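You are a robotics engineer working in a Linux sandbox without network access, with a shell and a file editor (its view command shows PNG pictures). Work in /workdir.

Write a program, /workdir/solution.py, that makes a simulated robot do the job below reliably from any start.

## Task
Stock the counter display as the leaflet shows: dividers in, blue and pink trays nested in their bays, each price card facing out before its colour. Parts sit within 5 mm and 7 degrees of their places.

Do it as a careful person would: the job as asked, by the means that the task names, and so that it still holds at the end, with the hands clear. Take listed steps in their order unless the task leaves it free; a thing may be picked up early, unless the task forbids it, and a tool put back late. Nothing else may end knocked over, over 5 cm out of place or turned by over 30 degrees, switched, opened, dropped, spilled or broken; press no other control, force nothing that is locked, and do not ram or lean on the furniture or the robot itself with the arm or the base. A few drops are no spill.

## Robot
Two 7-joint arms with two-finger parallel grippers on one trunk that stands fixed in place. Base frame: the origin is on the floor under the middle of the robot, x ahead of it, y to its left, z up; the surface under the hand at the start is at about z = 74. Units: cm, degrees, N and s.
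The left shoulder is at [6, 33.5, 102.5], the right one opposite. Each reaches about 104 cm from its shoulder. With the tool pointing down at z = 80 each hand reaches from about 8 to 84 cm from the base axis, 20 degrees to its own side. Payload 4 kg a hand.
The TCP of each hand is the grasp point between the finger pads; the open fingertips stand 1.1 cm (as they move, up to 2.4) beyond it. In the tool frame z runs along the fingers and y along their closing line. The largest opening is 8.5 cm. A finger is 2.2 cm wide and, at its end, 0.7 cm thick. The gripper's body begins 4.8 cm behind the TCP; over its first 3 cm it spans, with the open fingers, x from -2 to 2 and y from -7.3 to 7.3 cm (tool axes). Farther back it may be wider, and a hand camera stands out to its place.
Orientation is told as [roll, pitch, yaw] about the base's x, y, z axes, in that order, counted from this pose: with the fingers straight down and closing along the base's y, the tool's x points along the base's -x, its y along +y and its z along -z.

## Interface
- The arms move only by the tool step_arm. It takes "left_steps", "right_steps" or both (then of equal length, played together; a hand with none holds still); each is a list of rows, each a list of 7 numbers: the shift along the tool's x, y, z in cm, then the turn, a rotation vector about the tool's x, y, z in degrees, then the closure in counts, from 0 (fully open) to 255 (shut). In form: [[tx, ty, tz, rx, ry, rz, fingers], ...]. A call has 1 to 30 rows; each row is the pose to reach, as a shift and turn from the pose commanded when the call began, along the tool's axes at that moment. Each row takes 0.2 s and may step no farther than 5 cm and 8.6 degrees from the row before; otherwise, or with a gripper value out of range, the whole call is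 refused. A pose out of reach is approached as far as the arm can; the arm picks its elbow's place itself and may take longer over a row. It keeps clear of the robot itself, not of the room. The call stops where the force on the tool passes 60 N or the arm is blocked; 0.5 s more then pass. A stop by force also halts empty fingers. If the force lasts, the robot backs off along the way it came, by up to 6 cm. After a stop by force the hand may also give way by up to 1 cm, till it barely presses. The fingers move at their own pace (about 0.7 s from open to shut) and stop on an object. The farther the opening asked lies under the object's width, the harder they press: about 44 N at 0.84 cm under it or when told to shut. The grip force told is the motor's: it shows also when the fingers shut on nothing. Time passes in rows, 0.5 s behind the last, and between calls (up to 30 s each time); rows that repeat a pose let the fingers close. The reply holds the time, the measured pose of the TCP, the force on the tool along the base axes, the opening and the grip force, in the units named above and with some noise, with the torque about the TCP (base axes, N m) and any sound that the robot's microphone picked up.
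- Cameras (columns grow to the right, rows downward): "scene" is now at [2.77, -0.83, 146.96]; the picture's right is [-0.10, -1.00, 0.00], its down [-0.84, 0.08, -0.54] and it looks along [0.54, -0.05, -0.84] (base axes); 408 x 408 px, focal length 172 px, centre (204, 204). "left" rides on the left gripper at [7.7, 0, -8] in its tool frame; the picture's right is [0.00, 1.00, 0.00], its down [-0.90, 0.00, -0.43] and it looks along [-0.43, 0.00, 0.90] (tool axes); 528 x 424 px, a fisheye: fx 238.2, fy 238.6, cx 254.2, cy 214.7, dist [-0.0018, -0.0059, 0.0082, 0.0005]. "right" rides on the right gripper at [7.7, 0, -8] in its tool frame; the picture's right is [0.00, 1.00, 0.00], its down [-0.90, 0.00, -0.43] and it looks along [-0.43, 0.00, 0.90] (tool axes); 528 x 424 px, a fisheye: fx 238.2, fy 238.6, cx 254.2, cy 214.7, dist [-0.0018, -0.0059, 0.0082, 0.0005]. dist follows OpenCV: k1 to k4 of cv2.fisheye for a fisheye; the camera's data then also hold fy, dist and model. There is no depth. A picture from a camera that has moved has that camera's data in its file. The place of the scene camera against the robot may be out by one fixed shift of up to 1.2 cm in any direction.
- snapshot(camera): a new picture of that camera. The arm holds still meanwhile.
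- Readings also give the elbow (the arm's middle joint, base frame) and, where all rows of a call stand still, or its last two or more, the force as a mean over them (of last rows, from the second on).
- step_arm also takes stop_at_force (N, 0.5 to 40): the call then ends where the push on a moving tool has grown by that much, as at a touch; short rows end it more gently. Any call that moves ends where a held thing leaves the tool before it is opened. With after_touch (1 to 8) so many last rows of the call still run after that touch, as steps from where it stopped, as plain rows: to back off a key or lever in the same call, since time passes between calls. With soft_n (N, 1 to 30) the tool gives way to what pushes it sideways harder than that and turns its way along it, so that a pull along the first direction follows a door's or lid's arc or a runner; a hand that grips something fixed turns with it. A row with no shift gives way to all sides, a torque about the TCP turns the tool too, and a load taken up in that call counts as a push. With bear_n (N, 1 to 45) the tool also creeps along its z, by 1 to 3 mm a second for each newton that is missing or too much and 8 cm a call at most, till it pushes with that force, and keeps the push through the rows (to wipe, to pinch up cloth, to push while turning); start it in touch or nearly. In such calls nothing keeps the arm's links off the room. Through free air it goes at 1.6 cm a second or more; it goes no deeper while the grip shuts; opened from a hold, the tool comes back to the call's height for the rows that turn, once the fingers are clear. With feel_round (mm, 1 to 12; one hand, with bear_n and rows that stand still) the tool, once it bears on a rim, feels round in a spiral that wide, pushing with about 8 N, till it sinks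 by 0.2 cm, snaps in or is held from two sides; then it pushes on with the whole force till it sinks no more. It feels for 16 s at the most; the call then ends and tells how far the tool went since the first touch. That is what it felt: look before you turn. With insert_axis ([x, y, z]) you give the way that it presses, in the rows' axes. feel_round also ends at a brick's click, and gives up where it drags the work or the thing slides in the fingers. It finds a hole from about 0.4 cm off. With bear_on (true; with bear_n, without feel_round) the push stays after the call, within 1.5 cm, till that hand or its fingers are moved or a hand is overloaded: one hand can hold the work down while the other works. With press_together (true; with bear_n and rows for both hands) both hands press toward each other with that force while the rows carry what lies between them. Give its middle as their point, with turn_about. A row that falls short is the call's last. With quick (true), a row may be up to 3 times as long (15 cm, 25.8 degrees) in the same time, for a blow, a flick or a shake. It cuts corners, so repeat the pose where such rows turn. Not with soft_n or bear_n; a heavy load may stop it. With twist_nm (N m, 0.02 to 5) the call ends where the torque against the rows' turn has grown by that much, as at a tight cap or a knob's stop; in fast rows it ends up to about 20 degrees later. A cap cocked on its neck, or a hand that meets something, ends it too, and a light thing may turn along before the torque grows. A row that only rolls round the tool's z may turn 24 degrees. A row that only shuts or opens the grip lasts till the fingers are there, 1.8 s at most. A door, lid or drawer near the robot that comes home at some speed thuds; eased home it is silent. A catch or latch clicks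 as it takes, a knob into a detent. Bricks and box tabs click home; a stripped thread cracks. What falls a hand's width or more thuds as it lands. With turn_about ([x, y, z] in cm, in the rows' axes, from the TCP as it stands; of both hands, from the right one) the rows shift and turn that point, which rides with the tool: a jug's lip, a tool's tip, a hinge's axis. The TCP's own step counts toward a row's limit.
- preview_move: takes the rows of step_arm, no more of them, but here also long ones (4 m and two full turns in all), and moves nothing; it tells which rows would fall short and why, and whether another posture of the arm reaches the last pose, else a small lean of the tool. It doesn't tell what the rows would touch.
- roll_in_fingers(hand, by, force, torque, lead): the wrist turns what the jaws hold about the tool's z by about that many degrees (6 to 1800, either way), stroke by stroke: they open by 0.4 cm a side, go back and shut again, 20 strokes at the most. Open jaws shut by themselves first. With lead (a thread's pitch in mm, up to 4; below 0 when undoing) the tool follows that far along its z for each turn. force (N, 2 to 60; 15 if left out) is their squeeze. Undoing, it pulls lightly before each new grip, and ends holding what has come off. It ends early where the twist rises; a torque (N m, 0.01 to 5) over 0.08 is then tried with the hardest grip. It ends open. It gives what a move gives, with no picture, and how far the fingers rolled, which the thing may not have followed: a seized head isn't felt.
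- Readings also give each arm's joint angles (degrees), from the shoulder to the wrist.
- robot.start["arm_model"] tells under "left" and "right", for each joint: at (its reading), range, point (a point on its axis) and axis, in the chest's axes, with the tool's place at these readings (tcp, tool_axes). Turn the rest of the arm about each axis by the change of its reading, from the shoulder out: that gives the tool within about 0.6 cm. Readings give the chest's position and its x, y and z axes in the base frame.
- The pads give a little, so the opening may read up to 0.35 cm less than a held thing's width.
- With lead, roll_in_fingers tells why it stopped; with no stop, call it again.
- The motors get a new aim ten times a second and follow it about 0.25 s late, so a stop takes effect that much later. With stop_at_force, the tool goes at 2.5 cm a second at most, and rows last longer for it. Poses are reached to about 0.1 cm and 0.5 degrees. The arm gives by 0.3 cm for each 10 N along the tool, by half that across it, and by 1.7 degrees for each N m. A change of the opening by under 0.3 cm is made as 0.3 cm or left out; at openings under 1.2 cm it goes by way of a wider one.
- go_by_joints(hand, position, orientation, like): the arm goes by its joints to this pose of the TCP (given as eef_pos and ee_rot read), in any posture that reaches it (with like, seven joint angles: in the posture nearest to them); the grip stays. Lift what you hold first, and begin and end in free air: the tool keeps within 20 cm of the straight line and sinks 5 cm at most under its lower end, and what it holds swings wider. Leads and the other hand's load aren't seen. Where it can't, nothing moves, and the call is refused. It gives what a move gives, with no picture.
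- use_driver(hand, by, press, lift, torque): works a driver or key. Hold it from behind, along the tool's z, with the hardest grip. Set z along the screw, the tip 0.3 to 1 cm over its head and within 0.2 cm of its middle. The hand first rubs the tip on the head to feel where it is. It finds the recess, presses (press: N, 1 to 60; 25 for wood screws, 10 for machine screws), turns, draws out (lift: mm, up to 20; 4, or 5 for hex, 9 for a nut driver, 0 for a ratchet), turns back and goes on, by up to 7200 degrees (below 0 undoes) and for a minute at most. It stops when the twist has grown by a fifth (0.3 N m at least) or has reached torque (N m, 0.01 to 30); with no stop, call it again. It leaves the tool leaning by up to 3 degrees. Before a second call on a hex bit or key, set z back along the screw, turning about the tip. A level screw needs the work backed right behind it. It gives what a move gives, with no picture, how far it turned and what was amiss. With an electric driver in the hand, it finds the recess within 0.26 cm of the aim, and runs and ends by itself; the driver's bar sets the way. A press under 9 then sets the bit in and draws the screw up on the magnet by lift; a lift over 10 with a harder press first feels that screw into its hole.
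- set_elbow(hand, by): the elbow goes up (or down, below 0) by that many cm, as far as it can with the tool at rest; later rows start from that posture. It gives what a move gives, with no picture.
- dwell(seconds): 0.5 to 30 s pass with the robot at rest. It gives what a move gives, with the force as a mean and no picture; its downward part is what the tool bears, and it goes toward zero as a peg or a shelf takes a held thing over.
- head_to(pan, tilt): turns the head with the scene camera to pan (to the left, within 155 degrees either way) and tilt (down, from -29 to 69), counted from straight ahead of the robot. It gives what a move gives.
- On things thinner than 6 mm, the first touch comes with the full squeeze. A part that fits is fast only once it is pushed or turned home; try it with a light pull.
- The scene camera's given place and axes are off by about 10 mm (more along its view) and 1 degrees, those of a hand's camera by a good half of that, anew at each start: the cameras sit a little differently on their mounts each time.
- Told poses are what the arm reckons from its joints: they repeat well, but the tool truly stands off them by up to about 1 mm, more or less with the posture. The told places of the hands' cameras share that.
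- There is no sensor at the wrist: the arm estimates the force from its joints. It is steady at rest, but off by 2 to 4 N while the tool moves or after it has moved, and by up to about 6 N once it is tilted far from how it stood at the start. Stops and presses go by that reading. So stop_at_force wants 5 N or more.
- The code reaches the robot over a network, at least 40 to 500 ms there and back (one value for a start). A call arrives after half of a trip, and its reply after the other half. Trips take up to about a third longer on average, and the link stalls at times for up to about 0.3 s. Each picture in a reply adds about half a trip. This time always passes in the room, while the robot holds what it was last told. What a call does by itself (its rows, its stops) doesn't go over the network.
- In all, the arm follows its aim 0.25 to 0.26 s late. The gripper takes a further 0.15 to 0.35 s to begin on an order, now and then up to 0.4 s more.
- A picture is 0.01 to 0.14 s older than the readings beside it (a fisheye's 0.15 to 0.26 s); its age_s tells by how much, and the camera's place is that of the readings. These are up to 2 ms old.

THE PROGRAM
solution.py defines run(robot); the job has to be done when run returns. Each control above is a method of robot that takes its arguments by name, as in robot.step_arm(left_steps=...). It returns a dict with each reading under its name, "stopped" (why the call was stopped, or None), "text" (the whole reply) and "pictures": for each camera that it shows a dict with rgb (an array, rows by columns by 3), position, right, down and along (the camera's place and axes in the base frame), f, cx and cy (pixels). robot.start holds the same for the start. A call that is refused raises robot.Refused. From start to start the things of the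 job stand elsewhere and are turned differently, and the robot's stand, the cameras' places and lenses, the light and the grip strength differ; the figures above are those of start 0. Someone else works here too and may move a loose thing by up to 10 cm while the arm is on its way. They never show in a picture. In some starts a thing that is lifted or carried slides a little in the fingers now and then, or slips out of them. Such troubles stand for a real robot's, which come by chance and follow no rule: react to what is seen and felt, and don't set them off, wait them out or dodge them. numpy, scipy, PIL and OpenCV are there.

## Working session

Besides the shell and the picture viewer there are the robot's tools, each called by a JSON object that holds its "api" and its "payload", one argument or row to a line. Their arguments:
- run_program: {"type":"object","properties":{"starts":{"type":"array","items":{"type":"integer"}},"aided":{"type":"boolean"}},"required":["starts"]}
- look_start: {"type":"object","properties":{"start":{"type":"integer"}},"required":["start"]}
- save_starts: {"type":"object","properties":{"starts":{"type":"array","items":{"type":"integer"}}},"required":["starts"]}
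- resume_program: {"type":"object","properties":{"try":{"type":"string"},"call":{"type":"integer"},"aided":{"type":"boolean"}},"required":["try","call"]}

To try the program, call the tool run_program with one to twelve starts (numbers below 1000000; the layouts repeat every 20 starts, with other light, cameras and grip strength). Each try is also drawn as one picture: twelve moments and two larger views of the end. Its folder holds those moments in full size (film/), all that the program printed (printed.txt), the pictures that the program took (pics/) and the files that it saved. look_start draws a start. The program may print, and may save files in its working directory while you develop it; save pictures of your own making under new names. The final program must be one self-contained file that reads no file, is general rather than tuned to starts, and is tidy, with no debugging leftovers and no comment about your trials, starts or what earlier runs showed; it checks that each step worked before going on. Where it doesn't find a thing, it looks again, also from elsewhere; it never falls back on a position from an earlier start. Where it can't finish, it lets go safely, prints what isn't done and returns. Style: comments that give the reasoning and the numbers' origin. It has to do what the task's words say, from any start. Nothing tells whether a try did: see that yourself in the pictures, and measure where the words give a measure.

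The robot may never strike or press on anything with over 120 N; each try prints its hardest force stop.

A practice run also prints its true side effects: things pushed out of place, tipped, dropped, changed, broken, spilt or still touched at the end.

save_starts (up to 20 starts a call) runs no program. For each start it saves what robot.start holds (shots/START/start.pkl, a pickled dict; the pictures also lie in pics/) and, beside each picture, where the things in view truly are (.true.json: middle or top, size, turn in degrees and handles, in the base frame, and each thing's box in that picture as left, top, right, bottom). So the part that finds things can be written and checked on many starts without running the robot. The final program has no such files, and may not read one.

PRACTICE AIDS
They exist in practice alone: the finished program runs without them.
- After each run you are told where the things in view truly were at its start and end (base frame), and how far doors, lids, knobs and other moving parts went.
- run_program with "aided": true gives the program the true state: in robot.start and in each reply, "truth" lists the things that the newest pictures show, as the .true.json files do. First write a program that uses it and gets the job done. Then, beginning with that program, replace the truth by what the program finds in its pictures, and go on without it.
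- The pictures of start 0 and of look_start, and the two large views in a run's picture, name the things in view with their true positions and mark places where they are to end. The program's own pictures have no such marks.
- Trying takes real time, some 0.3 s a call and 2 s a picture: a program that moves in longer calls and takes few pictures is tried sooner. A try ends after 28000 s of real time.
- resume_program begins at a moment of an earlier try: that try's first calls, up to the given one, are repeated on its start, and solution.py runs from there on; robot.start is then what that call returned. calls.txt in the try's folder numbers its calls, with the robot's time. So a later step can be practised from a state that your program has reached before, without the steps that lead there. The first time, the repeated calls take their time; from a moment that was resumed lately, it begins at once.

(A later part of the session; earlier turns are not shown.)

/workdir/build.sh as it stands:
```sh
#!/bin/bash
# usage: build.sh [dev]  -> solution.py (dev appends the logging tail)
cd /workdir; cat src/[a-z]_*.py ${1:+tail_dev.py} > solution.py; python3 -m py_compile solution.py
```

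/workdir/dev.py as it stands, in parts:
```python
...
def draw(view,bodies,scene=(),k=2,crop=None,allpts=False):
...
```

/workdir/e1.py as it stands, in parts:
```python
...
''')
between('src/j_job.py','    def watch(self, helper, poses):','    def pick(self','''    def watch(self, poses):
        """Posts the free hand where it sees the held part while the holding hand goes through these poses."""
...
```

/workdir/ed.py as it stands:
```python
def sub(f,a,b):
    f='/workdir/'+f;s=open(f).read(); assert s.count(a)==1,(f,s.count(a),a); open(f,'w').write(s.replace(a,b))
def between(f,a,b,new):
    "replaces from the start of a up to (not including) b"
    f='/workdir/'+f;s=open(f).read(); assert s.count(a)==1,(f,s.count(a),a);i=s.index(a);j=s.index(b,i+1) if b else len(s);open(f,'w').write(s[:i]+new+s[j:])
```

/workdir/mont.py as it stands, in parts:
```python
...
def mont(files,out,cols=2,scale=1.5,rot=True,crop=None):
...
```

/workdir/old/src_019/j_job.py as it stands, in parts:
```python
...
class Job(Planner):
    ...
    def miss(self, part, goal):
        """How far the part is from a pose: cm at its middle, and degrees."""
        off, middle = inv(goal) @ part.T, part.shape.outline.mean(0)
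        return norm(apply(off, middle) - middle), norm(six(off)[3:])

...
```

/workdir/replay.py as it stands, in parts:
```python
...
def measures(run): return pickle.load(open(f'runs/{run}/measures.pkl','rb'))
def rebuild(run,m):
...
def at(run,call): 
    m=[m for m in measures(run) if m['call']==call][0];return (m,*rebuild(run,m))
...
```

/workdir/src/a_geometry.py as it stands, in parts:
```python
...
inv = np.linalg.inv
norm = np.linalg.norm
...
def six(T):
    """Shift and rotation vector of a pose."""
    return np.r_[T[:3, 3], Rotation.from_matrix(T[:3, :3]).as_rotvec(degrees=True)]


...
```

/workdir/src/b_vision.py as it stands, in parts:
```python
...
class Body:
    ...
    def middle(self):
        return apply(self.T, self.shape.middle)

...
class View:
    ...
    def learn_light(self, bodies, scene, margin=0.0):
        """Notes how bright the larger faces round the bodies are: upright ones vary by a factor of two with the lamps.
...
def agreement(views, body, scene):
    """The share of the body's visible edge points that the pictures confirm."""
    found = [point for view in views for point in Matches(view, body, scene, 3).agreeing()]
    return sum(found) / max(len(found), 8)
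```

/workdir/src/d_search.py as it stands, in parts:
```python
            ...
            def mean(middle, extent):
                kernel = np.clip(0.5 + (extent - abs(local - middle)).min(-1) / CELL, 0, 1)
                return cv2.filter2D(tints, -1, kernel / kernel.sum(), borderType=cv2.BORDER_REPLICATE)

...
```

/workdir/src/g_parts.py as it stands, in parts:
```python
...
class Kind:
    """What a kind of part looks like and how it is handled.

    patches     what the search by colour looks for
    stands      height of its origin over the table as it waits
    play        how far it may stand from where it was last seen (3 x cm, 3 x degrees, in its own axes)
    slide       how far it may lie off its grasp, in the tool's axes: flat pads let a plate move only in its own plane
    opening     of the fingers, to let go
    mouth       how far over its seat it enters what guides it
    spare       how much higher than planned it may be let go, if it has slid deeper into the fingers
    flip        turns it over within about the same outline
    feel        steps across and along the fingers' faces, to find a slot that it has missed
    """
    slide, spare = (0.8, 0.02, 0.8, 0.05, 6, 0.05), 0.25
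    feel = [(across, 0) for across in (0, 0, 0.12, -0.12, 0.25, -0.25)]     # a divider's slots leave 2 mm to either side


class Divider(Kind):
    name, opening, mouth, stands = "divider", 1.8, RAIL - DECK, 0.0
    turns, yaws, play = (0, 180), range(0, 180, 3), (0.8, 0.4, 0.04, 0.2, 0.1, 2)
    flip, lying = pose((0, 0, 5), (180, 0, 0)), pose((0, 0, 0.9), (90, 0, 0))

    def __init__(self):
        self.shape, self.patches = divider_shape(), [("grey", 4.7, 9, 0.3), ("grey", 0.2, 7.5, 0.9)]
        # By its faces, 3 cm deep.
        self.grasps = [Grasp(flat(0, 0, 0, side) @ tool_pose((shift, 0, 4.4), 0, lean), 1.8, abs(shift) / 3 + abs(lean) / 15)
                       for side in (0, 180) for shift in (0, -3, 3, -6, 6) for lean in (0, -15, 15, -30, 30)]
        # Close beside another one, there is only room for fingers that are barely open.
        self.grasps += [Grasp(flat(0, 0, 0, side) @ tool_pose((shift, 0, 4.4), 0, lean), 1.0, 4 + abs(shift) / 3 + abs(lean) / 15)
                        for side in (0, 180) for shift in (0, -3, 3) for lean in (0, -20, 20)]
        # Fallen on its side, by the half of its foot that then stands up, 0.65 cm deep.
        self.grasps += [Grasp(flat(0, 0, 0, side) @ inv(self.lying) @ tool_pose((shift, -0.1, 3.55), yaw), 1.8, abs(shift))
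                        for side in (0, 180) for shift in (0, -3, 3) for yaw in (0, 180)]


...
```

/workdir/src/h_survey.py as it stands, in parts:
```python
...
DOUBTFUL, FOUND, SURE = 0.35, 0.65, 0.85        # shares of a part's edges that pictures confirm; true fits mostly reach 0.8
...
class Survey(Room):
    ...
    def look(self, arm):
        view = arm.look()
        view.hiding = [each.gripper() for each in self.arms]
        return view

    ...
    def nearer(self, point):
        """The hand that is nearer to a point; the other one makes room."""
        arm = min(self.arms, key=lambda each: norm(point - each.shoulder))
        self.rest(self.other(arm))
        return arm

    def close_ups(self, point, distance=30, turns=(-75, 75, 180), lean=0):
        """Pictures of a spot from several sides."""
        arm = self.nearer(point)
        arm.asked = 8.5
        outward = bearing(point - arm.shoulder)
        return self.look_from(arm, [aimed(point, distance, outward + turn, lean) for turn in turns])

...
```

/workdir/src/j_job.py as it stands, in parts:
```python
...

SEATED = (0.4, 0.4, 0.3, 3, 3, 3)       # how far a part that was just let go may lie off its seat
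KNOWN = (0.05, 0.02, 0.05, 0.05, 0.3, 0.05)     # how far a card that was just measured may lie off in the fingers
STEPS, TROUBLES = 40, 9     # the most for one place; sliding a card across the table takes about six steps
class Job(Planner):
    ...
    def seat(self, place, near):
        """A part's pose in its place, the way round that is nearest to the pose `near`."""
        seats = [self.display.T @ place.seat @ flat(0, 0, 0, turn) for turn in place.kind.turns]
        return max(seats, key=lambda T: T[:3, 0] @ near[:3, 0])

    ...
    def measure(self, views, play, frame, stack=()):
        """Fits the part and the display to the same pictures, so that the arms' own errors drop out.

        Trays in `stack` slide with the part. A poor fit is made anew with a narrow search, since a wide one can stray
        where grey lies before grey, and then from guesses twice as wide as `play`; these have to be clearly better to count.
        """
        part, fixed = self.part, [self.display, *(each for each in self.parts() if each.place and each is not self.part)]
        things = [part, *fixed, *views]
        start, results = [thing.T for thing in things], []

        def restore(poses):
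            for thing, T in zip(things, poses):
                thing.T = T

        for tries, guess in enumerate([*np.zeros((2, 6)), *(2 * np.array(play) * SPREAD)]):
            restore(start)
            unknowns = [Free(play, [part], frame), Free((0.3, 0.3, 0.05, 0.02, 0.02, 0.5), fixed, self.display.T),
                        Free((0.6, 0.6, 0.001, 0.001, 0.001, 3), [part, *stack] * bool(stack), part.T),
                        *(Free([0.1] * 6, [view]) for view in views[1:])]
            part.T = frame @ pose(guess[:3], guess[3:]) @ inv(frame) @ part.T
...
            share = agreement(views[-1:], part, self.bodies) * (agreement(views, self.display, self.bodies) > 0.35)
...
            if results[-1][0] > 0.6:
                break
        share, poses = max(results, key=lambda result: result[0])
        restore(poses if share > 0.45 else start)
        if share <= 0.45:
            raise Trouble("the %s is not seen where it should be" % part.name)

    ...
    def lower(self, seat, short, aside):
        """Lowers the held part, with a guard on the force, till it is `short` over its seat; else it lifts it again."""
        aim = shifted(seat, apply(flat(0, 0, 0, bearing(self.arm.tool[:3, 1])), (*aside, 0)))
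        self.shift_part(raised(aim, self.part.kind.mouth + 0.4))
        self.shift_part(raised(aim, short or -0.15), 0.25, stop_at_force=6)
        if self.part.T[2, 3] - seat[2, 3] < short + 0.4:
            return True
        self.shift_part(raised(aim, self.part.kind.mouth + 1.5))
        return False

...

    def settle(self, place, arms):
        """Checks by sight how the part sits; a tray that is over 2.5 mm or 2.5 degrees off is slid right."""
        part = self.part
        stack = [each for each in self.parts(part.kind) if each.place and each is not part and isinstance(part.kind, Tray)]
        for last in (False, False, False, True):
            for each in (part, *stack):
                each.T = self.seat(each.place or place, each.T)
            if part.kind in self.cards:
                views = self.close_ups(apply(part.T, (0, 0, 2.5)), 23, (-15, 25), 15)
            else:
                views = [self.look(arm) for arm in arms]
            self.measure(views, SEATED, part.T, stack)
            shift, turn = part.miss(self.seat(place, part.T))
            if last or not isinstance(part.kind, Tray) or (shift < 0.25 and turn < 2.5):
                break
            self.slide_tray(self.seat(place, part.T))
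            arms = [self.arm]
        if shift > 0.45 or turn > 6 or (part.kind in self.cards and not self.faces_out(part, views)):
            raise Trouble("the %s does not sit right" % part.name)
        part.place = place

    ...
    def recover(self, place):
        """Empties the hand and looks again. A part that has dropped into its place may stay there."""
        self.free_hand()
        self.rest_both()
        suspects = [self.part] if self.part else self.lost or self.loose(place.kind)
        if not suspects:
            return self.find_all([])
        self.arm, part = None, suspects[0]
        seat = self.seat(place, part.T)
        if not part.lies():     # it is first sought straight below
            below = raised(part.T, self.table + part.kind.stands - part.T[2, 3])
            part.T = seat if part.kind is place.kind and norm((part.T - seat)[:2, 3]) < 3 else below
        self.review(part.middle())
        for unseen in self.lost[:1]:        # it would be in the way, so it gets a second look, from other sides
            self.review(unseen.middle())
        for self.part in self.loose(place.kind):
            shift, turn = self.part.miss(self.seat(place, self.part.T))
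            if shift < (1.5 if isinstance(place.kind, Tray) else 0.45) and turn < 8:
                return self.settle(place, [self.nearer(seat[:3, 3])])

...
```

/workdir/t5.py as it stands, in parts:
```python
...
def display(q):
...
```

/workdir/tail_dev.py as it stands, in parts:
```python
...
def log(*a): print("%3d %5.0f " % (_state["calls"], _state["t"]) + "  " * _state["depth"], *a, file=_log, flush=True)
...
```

```bash
cd /workdir; cat > t80.py <<'EOF'
from replay import *
import sys
run,call=sys.argv[1],int(sys.argv[2])
m,job,V,st=at(run,call);job.arm=job.arms[0]
T0=job.part.T.copy();D0=job.display.T.copy();ims=[]
for v in V: v.learn_light([job.part],job.bodies)
print('before',[round(agreement([v],job.part,job.bodies),2) for v in V],[v.file.split('/')[-1] for v in V])
c=job.part.middle()
ims+=[draw(v,[job.part],job.bodies,3,(c,330)) for v in V]
try: job.measure(V,m['play'],m['frame'],st)
except Trouble as e: print(e)
print('after',[round(agreement([v],job.part,job.bodies),2) for v in V],six(inv(job.display.T)@job.part.T))
ims+=[draw(v,[job.part],job.bodies,3,(c,330)) for v in V]
mont(ims,'v/a.png',cols=len(V),scale=1,rot=False)
EOF
python3 t80.py 040_start462 210; awk '$1>=128 && $1<=179' runs/040_start462/log.txt | grep -E "shift (False|True)" | cut -c1-100 | grep -B1 False
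```

```text
before [np.float64(0.77), np.float64(0.88)] ['244_left.png', '245_right.png']
after [np.float64(0.86), np.float64(0.65)] [ 0.051 13.405  2.314  9.356 -0.049  0.112]
129   249    shift True off [ 0.03 -0.03 -0.03 -0.03 -0.16 -0.08] z 3.82 open 0.28 j [ 10.  52. -45.
130   252    shift False off [ 0.02 -0.11  0.63 -0.33 -0.56 -0.07] z 2.73 open 0.28 j [ 10.  53. -45
--
138   261    shift True off [ 0.    0.07 -0.01  0.16  0.2  -0.36] z 3.86 open 0.28 j [ 10.  52. -45.
139   263    shift False off [ 0.02 -0.08  0.65 -0.04  0.1  -0.05] z 2.77 open 0.28 j [ 10.  53. -45
--
147   273    shift True off [-0.    0.01  0.01  0.06 -0.06  0.25] z 3.90 open 0.28 j [ 10.  52. -45.
148   275    shift False off [ 0.03 -0.03  1.66  0.16 -0.46  0.35] z 3.80 open 0.28 j [ 10.  51. -45
--
156   284    shift True off [-0.01  0.03  0.01  0.06 -0.01 -0.09] z 3.89 open 0.28 j [ 10.  52. -45.
157   287    shift False off [ 0.02 -0.03  0.61  0.06 -0.51  0.02] z 2.73 open 0.28 j [ 11.  53. -44
--
165   296    shift True off [ 0.05 -0.03  0.05 -0.04 -0.14 -0.16] z 3.92 open 0.28 j [ 10.  52. -45.
166   298    shift False off [ 0.05 -0.02  1.78  0.06 -0.14  0.04] z 3.90 open 0.28 j [ 10.  52. -45
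--
174   308    shift True off [-0.03  0.02 -0.   -0.14  0.21 -0.08] z 3.84 open 0.28 j [ 10.  52. -45.
175   310    shift False off [0.01 0.06 0.51 0.06 0.01 0.02] z 2.61 open 0.28 j [ 10.  53. -44.  86.
```

View /workdir/v/a.png

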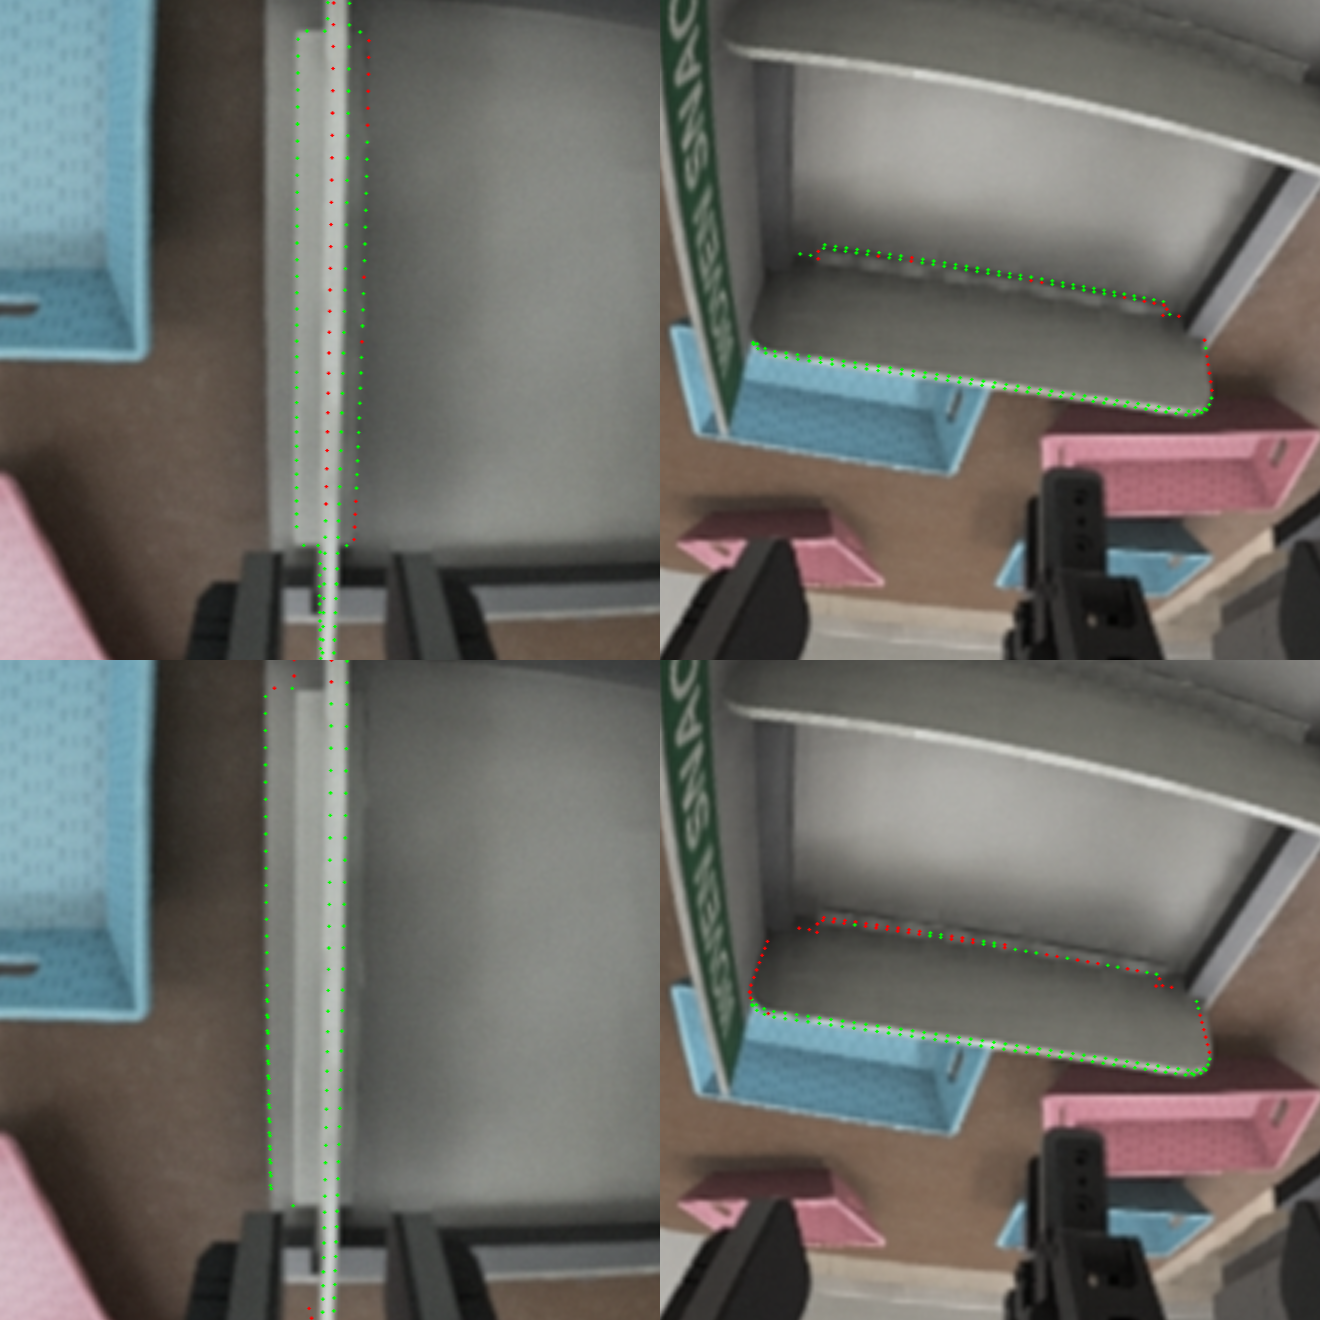

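```bash
cd /workdir; cat > t81.py <<'EOF'
import glob,re,numpy as np,collections
H=collections.defaultdict(list);S=collections.defaultdict(list);A=collections.Counter()
for d in sorted(glob.glob('runs/029*')+glob.glob('runs/03[0246]*')+glob.glob('runs/040*')):
    L=[l for l in open(d+'/log.txt') if '!!' not in l];kind=None;n=0
    for i,l in enumerate(L):
        if ' choose (' in l: kind=re.search(r'\((?:blue |pink )?(\w+)',l)[1];n=0
        if re.search(r'^\s*\d+\s+\d+\s+short ',l) and 'None' not in l and i+2<len(L) and 'shift' in L[i+2] and 'off [' in L[i+2]:
            short=float(l.split()[-1]);off=[float(x) for x in re.search(r'off \[(.*?)\]',L[i+2])[1].split()];n+=1
            H[kind].append((round(off[2]-(0.15 if short==0 else 0),2),d[-3:],n))
        if 'seated:' in l: S[kind].append([float(x) for x in re.search(r'\[(.*?)\]',l)[1].split()])
        if ' filled ' in l: A[kind,n]+=1
for k,v in H.items():
    print(k,len(v),np.histogram([x[0] for x in v],[-1,-.1,.1,.2,.3,.4,.5,.6,.8,1,1.2,1.4,1.6,2,9])[0]);print('  ',[x for x in v if x[0]>.3])
for k,v in S.items(): v=np.array(v);print(k,'sd',v.std(0).round(2),'max',abs(v).max(0))
print(sorted(A.items()))
EOF
python3 t81.py
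```

```text
divider 209 [  3 153  30  11   4   2   1   0   1   1   1   1   1   0]
   [(0.36, '403', 1), (0.33, '428', 1), (0.93, '439', 1), (0.39, '447', 1), (1.22, '448', 1), (1.19, '448', 2), (0.48, '462', 1), (0.5, '462', 2), (1.51, '462', 3), (0.46, '462', 4), (1.63, '462', 5), (0.36, '462', 6)]
tray 462 [  2 392  62   3   3   0   0   0   0   0   0   0   0   0]
   [(0.37, '404', 1), (0.34, '408', 1), (0.38, '440', 1)]
card 142 [  1 124   3   1   1   0   0   0   1   0   0   3   4   4]
   [(0.33, '400', 1), (1.52, '408', 1), (2.87, '421', 1), (1.54, '422', 1), (1.59, '422', 2), (2.21, '422', 3), (1.62, '422', 4), (2.27, '422', 5), (1.66, '422', 6), (2.12, '454', 1), (1.92, '463', 1), (0.81, '465', 1), (1.83, '467', 1)]
divider sd [0.05 0.12 0.04 1.23 0.17 0.13] max [0.14 0.83 0.13 9.26 0.49 0.66]
tray sd [0.11 0.1  0.07 0.45 0.41 0.36] max [0.62 0.51 0.77 1.81 4.13 1.24]
card sd [0.07 0.06 0.05 0.45 0.71 0.38] max [0.31 0.19 0.24 1.37 2.13 0.94]
[(('card', 1), 124), (('card', 2), 6), (('divider', 1), 197), (('divider', 2), 1), (('divider', 3), 1), (('divider', 6), 1), (('tray', 1), 462)]
```

```bash
cd /workdir; python3 - <<'EOF'
from ed import *
sub('src/j_job.py','''SEATED = (0.4, 0.4, 0.3, 3, 3, 3)       # how far a part that was just let go may lie off its seat
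''','')
sub('src/j_job.py','self.measure(views, SEATED, part.T, stack)','self.measure(views, part.kind.seated, part.T, stack)')
sub('src/j_job.py','''            if results[-1][0] > 0.6:
''','''            if max(merit for merit, _ in results) > (0.6 if tries else SURE):
''')
sub('src/j_job.py','''A poor fit is made anew with a narrow search, since a wide one can stray
        where grey lies before grey, and then from guesses twice as wide as `play`; these have to be clearly better to count.
''','''A fit that is not sure is made anew with a narrow search, since a wide one can
        stray where grey lies before grey, and a poor one from guesses twice as wide as `play`. These have to be clearly better.
''')
sub('src/j_job.py','''        """Lowers the held part, with a guard on the force, till it is `short` over its seat; else it lifts it again."""
''','''        """Lowers the held part, with a guard on the force, till it is `short` over its seat; else it lifts it again.

        The pictures tell its height to within 0.5 cm, and a part that has missed its slot stands at least 1.2 cm too high.
        """
''')
sub('src/j_job.py','''< short + 0.4:''','''< max(short + 0.4, 0.7):''')
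sub('src/j_job.py','''                views = [self.look(arm) for arm in arms]
''','''                views = [self.look(arm) for arm in arms] or self.close_ups(part.middle(), 25, (0, -75, 75))
''')
sub('src/j_job.py','''        """Checks by sight how the part sits; a tray that is over 2.5 mm or 2.5 degrees off is slid right."""
''','''        """Checks by sight how the part sits, with the arms that have it in view or else from close by.

        A tray that is over 2.5 mm or 2.5 degrees off is slid right.
        """
''')
sub('src/j_job.py','def settle(self, place, arms):','def settle(self, place, arms=()):')
sub('src/j_job.py','return self.settle(place, [self.nearer(seat[:3, 3])])','return self.settle(place)')
sub('src/g_parts.py','''    opening     of the fingers''','''    seated      how far it may lie off its seat once it is let go, in its own axes
    opening     of the fingers''')
sub('src/g_parts.py','''    slide, spare = (0.8, 0.02, 0.8, 0.05, 6, 0.05), 0.25
''','''    slide, seated, spare = (0.8, 0.02, 0.8, 0.05, 6, 0.05), (0.4, 0.4, 0.3, 3, 3, 3), 0.25
''')
sub('src/g_parts.py','''    flip, lying = pose''','''    seated = (0.2, 0.2, 0.3, 0.3, 3, 1)         # its foot keeps it upright, and its slots keep it in line
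    flip, lying = pose''')
EOF
./build.sh dev; awk 'length>130' src/*.py; cat > t82.py <<'EOF'
"replays the seated measures of dividers with the present code"
from replay import *
import glob,re,sys
G=Job.measure.__globals__;_f=G['fit'];N=[0]
def ff(*a): N[0]+=1;return _f(*a)
G['fit']=ff;R=[]
for d in sorted(glob.glob('runs/03[246]*')+glob.glob('runs/040*'))[int(sys.argv[1])::2]:
    run=d[5:]
    for m in measures(run):
        name=[b[0] for b in m['bodies'] if b[1]==m['part']][0]
        if name=='divider' and m['play'][3]==3 and len(m['views'])==2:
            job,V,st=rebuild(run,m);T0=job.part.T;N[0]=0
            try: job.measure(V,job.part.kind.seated,m['frame'],st);r=''
            except Trouble: r='FAIL'
            s,t=job.part.miss(job.seat(min(job.places[:3],key=lambda p:norm((job.display.T@p.seat-T0)[:3,3])),job.part.T));a=agreement(V[-1:],job.part,job.bodies);R.append((s,t,a,N[0]))
            if r or s>.2 or t>1.5 or a<.72: print(run,m['call'],'%.2f %.1f share %.2f'%(s,t,a),N[0],r,flush=True)
R=np.array(R);print(len(R),R.mean(0),R.max(0),R.min(0))
EOF
(python3 t82.py 0 > a.txt 2>&1 & python3 t82.py 1 > b.txt 2>&1; wait); cat a.txt b.txt
```

```text
032_start422 103 0.07 0.2 share 0.71 2 
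032_start422 132 0.06 0.1 share 0.70 2 
040_start460 158 0.06 0.2 share 0.68 2 
72 [0.064 0.222 0.9   1.25 ] [0.125 0.478 1.    2.   ] [0.016 0.072 0.676 1.   ]
032_start423 160 0.03 0.1 share 0.72 2 
72 [0.067 0.236 0.912 1.264] [0.143 0.488 1.    2.   ] [0.013 0.069 0.715 1.   ]
```

```bash
cd /workdir && ls && wc -l src/*.py && cat build.sh && cat m.sh
```

```text
__pycache__
a.txt
b.txt
build.sh
dev.py
e1.py
ed.py
ends.py
ev.sh
fit1.pkl
fit2.pkl
lg.sh
m.sh
mkexp.py
mkx.py
mock.py
mont.py
off.py
old
pics
replay.py
runs
shots
solution.py
src
start0
t10.py
t11.py
t12.py
t13.py
t14.py
t15.py
t16.py
t17.py
t18.py
t19.py
t20.py
t21.py
t22.py
t23.py
t24.py
t25.py
t26.py
t27.py
t28.py
t29.py
t30.py
t31.py
t32.py
t33.py
t34.py
t35.py
t36.py
t37.py
t38.py
t39.py
t40.py
t41.py
t42.py
t43.py
t44.py
t45.py
t46.py
t47.py
t48.py
t49.py
t5.py
t50.py
t51.py
t52.py
t53.py
t54.py
t55.py
t56.py
t57.py
t58.py
t59.py
t6.py
t60.py
t61.py
t62.py
t63.py
t64.py
t65.py
t66.py
t67.py
t68.py
t69.py
t7.py
t70.py
t71.py
t72.py
t73.py
t74.py
t75.py
t76.py
t77.py
t78.py
t79.py
t8.py
t80.py
t81.py
t82.py
t9.py
tail_dev.py
tail_survey.py
tr.sh
truth.py
v
v1.py
v2.py
v3.py
v4.py
v5.py
x1.py
x2.py
    77 src/a_geometry.py
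   309 src/b_vision.py
    86 src/c_models.py
   119 src/d_search.py
   226 src/e_arm.py
   121 src/f_room.py
   106 src/g_parts.py
   305 src/h_survey.py
   245 src/i_plan.py
   303 src/j_job.py
    19 src/z_run.py
  1916 total
#!/bin/bash
# usage: build.sh [dev]  -> solution.py (dev appends the logging tail)
cd /workdir; cat src/[a-z]_*.py ${1:+tail_dev.py} > solution.py; python3 -m py_compile solution.py
cd /workdir; (python3 mock.py 0 1 2 3 4 5 6 7 8 9 >a.txt 2>&1 & python3 mock.py 10 11 12 13 14 15 16 17 18 19 > b.txt 2>&1; wait); cat a.txt b.txt | cut -c1-200
```

```bash
cd /workdir && cat src/j_job.py src/z_run.py
```

```text
# ---------------------------------------------------------------- the job

KNOWN = (0.05, 0.02, 0.05, 0.05, 0.3, 0.05)     # how far a card that was just measured may lie off in the fingers
STEPS, TROUBLES = 40, 9     # the most for one place; sliding a card across the table takes about six steps


class Job(Planner):

    def __init__(self, robot):
        super().__init__(robot)
        self.arm = self.part = self.home = None     # the hand at work, its part, and where that was taken from

    def seat(self, place, near):
        """A part's pose in its place, the way round that is nearest to the pose `near`."""
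        seats = [self.display.T @ place.seat @ flat(0, 0, 0, turn) for turn in place.kind.turns]
        return max(seats, key=lambda T: T[:3, 0] @ near[:3, 0])

    def grasp(self):
        """The tool's pose in the frame of the held part."""
        return inv(self.part.T) @ self.arm.tool

    def measure(self, views, play, frame, stack=()):
        """Fits the part and the display to the same pictures, so that the arms' own errors drop out.

        Trays in `stack` slide with the part. A fit that is not sure is made anew with a narrow search, since a wide one can
        stray where grey lies before grey, and a poor one from guesses twice as wide as `play`. These have to be clearly better.
        """
        part, fixed = self.part, [self.display, *(each for each in self.parts() if each.place and each is not self.part)]
        things = [part, *fixed, *views]
        start, results = [thing.T for thing in things], []

        def restore(poses):
            for thing, T in zip(things, poses):
                thing.T = T

        for tries, guess in enumerate([*np.zeros((2, 6)), *(2 * np.array(play) * SPREAD)]):
            restore(start)
            unknowns = [Free(play, [part], frame), Free((0.3, 0.3, 0.05, 0.02, 0.02, 0.5), fixed, self.display.T),
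                        Free((0.6, 0.6, 0.001, 0.001, 0.001, 3), [part, *stack] * bool(stack), part.T),
                        *(Free([0.1] * 6, [view]) for view in views[1:])]
            part.T = frame @ pose(guess[:3], guess[3:]) @ inv(frame) @ part.T
            fit(views, [part, self.display], self.bodies, unknowns, (4, 4, 3) if tries == 1 else (14, 7, 4, 3))
            share = agreement(views[-1:], part, self.bodies) * (agreement(views, self.display, self.bodies) > 0.35)
            results.append((share - 0.1 * bool(tries), [thing.T for thing in things]))
            if max(merit for merit, _ in results) > (0.6 if tries else SURE):
                break
        share, poses = max(results, key=lambda result: result[0])
        restore(poses if share > 0.45 else start)
        if share <= 0.45:
            raise Trouble("the %s is not seen where it should be" % part.name)

    def watch(self, poses):
        """Posts the free hand where it sees the held part while the holding hand goes through these poses."""
        helper = self.other(self.arm)
        helper.asked = 8.5
        for T in self.posts(self.arm, self.part.T, poses):
            try:
                return self.travel(helper, T)
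            except NoWay:
                continue
        raise NoWay("no post for the %s hand to watch from" % helper.name)

    def pick(self, move):
        """Looks at the part from close by, takes it and lifts it. One that lies has just been seen from better angles."""
        arm, part = move.arm, move.part
        before, *onward = self.taking(move.grasp, part.T)
        self.travel(arm, before, then=onward)
        if not part.lies() and self.refit(part, [self.look(arm)], part.kind.play, (14, 7, 4, 3)) < 0.5:
            raise Trouble("the %s is not where it was" % part.name)
        at = move.grasp.on(part.T)
        arm.move(at @ pose((0, 0, -4)))
        arm.move(at, 0.6, hold=1, stop_at_force=7)
        if norm((arm.tool - at)[:3, 3]) > 0.4:
            raise Trouble("the fingers met something over the " + part.name)
        arm.grip(0)
        if not arm.holds():
            raise Trouble("the fingers missed the " + part.name)
        self.home = part.T = arm.tool @ inv(move.grasp.tool)
        for T in self.lifts(part.T, move.grasp.tool):
            self.shift_part(T @ inv(move.grasp.tool), 2.0)

    def shift_part(self, goal, step=1.0, **options):
        """Moves the held part straight to a pose. False if the arm was stopped."""
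        arm, part, grasp = self.arm, self.part, self.grasp()
        done = arm.move(goal @ grasp, step, hold=2, **options)
        part.T = arm.tool @ inv(grasp)
        if not arm.holds():
            raise Trouble("the %s slipped out of the fingers" % part.name)
        return done

    def show(self, stop):
        """Measures how a card lies in the fingers, with the help of the free hand, which then makes room again."""
        card, helper = self.part, self.other(self.arm)
        self.shift_part(stop, 2.0)
        self.watch([self.arm.tool])
        views = [self.look(self.arm), self.look(helper)]
        self.measure(views, card.kind.slide, self.arm.tool)
        if self.home[2, 2] < 0.7 and self.head_lead(card, views[1:]) < -0.02:
            card.T, self.home, card.ledge = card.T @ card.kind.flip, self.home @ card.kind.flip, None
            raise Trouble("the %s is held upside down" % card.name)
        self.rest(helper)

    def line_up(self, move):
        """Measures how the part lies in the fingers and holds it just over its seat, till the pictures show it there."""
        part, stops = self.part, self.stops(move)
        if part.kind in self.cards:
            arms, play = [self.arm], KNOWN
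            self.show(stops[0])
            self.shift_part(stops[1], 2.0)
        else:
            arms, play = [self.arm, self.other(self.arm)], part.kind.slide
            self.shift_part(stops[0], 2.0)
            self.measure([self.look(arm) for arm in arms], play, self.arm.tool)
        for _ in range(4):
            self.shift_part(self.before(self.seat(move.place, move.seat), 0.25, part.kind.mouth + 0.8))
            self.measure([self.look(arm) for arm in arms], play, self.arm.tool)
            move.seat = self.seat(move.place, move.seat)
            shift, turn = part.miss(self.before(move.seat, 0.25, part.kind.mouth + 0.8))
            if shift < 0.4 and turn < 3:
                return
        raise Trouble("the %s does not stay still in the fingers" % part.name)

    def lower(self, seat, short, aside):
        """Lowers the held part, with a guard on the force, till it is `short` over its seat; else it lifts it again.

        The pictures tell its height to within 0.5 cm, and a part that has missed its slot stands at least 1.2 cm too high.
        """
        aim = shifted(seat, apply(flat(0, 0, 0, bearing(self.arm.tool[:3, 1])), (*aside, 0)))
        self.shift_part(raised(aim, self.part.kind.mouth + 0.4))
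        self.shift_part(raised(aim, short or -0.15), 0.25, stop_at_force=6)
        if self.part.T[2, 3] - seat[2, 3] < max(short + 0.4, 0.7):
            return True
        self.shift_part(raised(aim, self.part.kind.mouth + 1.5))
        return False

    def insert(self, move):
        """Brings the held part over its place, lines it up by sight and lowers it."""
        arm, part = move.arm, move.part
        stop, *onward = self.placing(move, self.grasp())
        self.travel(arm, stop, part, onward)
        if part.kind not in self.cards:
            self.watch([stop, *onward])
        for aside in part.kind.feel:
            self.line_up(move)
            seat = shifted(move.seat, move.place.lead * unit((arm.tool - part.T)[:3, 3] * [1, 1, 0]))
            short = self.release_height(move, seat @ self.grasp(), part.kind.spare)
            if short is None:
                break
            if self.lower(seat, short, aside):
                return
        raise Trouble("the %s does not go into its place" % part.name)

    def let_go(self):
        self.arm.grip(self.part.kind.opening)
        self.arm.move(self.arm.sent @ BACK, 2.0, hold=2)

    def push(self, stroke):
        """Makes a stroke, bearing on the part with 8 N, and lifts the hand to where its camera sees the part."""
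        arm, (above, touch, end, _) = stroke.arm, stroke.course
        self.arm, self.part, arm.asked = arm, stroke.part, TIPS_APART
        self.travel(arm, above, then=stroke.course[1:])
        arm.move(touch, 0.6, stop_at_force=7)
        arm.play([arm.sent], hold=7, bear_n=8)
        arm.move(raised(end, arm.sent[2, 3] - end[2, 3]), max(0.1, norm((end - touch)[:3, 3]) / 20), bear_n=8)
        arm.play([arm.sent], hold=10, bear_n=8)
        arm.move(raised(arm.sent, 11), 2.0, hold=2)
        stroke.part.T = shifted(stroke.goal, (arm.tool - end)[:3, 3] * [1, 1, 0])       # it may have been stopped short

    def trace(self, part, start):
        """Looks for a part at the end of a stroke, and else back along it, since the fingers may have slid off."""
        half = (start - part.middle()) * [0.5, 0.5, 0]
        for _ in range(3):
            self.review(part.middle())
            if part not in self.lost:
                return
            part.T = shifted(part.T, half)
        part.T = shifted(part.T, -2 * half)

    def slide_tray(self, seat):
        """Slides the tray to the seat by its floor; the trays that it is nested in go along."""
        arm, tray = self.nearer(seat[:3, 3]), self.part
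        touch = min((tray.T @ tool_pose((0, 0, 0.4), yaw) @ TIPS for yaw in (-90, 90)), key=lambda T: arm.strain([T]))
        self.push(Stroke(tray, arm, touch, flat(*seat[:3, 3], heading(seat)) @ inv(flat(*tray.T[:3, 3], heading(tray.T))), seat))

    def settle(self, place, arms=()):
        """Checks by sight how the part sits, with the arms that have it in view or else from close by.

        A tray that is over 2.5 mm or 2.5 degrees off is slid right.
        """
        part = self.part
        stack = [each for each in self.parts(part.kind) if each.place and each is not part and isinstance(part.kind, Tray)]
        for last in (False, False, False, True):
            for each in (part, *stack):
                each.T = self.seat(each.place or place, each.T)
            if part.kind in self.cards:
                views = self.close_ups(apply(part.T, (0, 0, 2.5)), 23, (-15, 25), 15)
            else:
                views = [self.look(arm) for arm in arms] or self.close_ups(part.middle(), 25, (0, -75, 75))
            self.measure(views, part.kind.seated, part.T, stack)
            shift, turn = part.miss(self.seat(place, part.T))
            if last or not isinstance(part.kind, Tray) or (shift < 0.25 and turn < 2.5):
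                break
            self.slide_tray(self.seat(place, part.T))
            arms = [self.arm]
        if shift > 0.45 or turn > 6 or (part.kind in self.cards and not self.faces_out(part, views)):
            raise Trouble("the %s does not sit right" % part.name)
        part.place = place

    def set_down(self, T):
        """Carries the held part to a pose on the table or in the block, and lets go where it touches."""
        lifts = self.lifts(T, self.grasp())
        self.travel(self.arm, lifts[-1], self.part)
        self.shift_part(lifts[0] @ inv(self.grasp()), 2.0)
        if not any(self.lower(T, 0, aside) for aside in self.part.kind.feel):
            self.shift_part(T, 0.25, stop_at_force=6)
        self.let_go()

    def carry_out(self, move):
        arm, part, place = move.arm, move.part, move.place
        self.arm, self.part = arm, part
        part.tried.append((arm, move.grasp))
        self.pick(move)
        if place in self.places:
            self.insert(move)
            self.let_go()
            self.settle(place, [arm, self.other(arm)])
        else:
            self.set_down(move.seat)
            self.review(part.middle())

    def free_hand(self):
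        """Sets a held part down where it was taken from, and draws the fingers clear."""
        arm, part = self.arm, self.part
        if arm and arm.holds():
            self.shift_part(raised(part.T, max(0.0, self.table + CARRY - part.T[2, 3])))
            if self.gaps(apply(part.T, [part.shape.outline]), 0, [part])[0] < 2:
                self.shift_part(self.before(part.T, 2.5, 2))
            self.rest(self.other(arm))
            self.set_down(self.home)
        elif arm and arm.tool[2, 3] < self.table + 10:
            self.let_go()

    def recover(self, place):
        """Empties the hand and looks again. A part that has dropped into its place may stay there."""
        self.free_hand()
        self.rest_both()
        suspects = [self.part] if self.part else self.lost or self.loose(place.kind)
        if not suspects:
            return self.find_all([])
        self.arm, part = None, suspects[0]
        seat = self.seat(place, part.T)
        if not part.lies():     # it is first sought straight below
            below = raised(part.T, self.table + part.kind.stands - part.T[2, 3])
            part.T = seat if part.kind is place.kind and norm((part.T - seat)[:2, 3]) < 3 else below
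        self.review(part.middle())
        for unseen in self.lost[:1]:        # it would be in the way, so it gets a second look, from other sides
            self.review(unseen.middle())
        for self.part in self.loose(place.kind):
            shift, turn = self.part.miss(self.seat(place, self.part.T))
            if shift < (1.5 if isinstance(place.kind, Tray) else 0.45) and turn < 8:
                return self.settle(place)

    def advance(self, place):
        """Does one thing toward filling the place."""
        self.arm = self.part = None
        step = self.choose(place)
        if isinstance(step, Move):
            self.carry_out(step)
        else:
            start = step.part.middle()
            self.push(step)
            self.trace(step.part, start)

    def filled(self, place):
        return any(part.place is place for part in self.parts())

    def stock(self, place):
        """Works on one place till it is filled."""
        action, troubles = self.advance, 0
        for _ in range(STEPS):
            try:
                action(place)
                action = self.advance
            except Trouble as trouble:
                print("%s; looking again" % trouble)
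                action, troubles = self.recover, troubles + 1
            if self.filled(place):
                return
            if troubles == TROUBLES:
                break
        raise Trouble("no %s could be put in" % place.kind.name)

    def withdraw(self, arm):
        """Takes a hand away at the end. What it still holds is put back, or else lowered till it touches and let go."""
        try:
            if arm is self.arm:
                self.free_hand()
        except Trouble:
            arm.move(raised(arm.sent, self.table + 3 - arm.sent[2, 3]), 0.5, stop_at_force=6)
            self.let_go()
        self.rest(arm)


def run(robot):
    job = Job(robot)
    try:
        views = job.find_display()
        job.find_fixtures(views)
        job.find_all(views)
        for place in job.places:
            job.stock(place)
    except Trouble as trouble:
        print("Stopping: %s" % trouble)
    for arm in job.arms:
        try:
            job.withdraw(arm)
        except Trouble as trouble:
            print(trouble)
    left = [place.kind.name for place in job.places if not job.filled(place)]
    print("Not done: " + ", ".join(left) if left else "The display is stocked.")
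```

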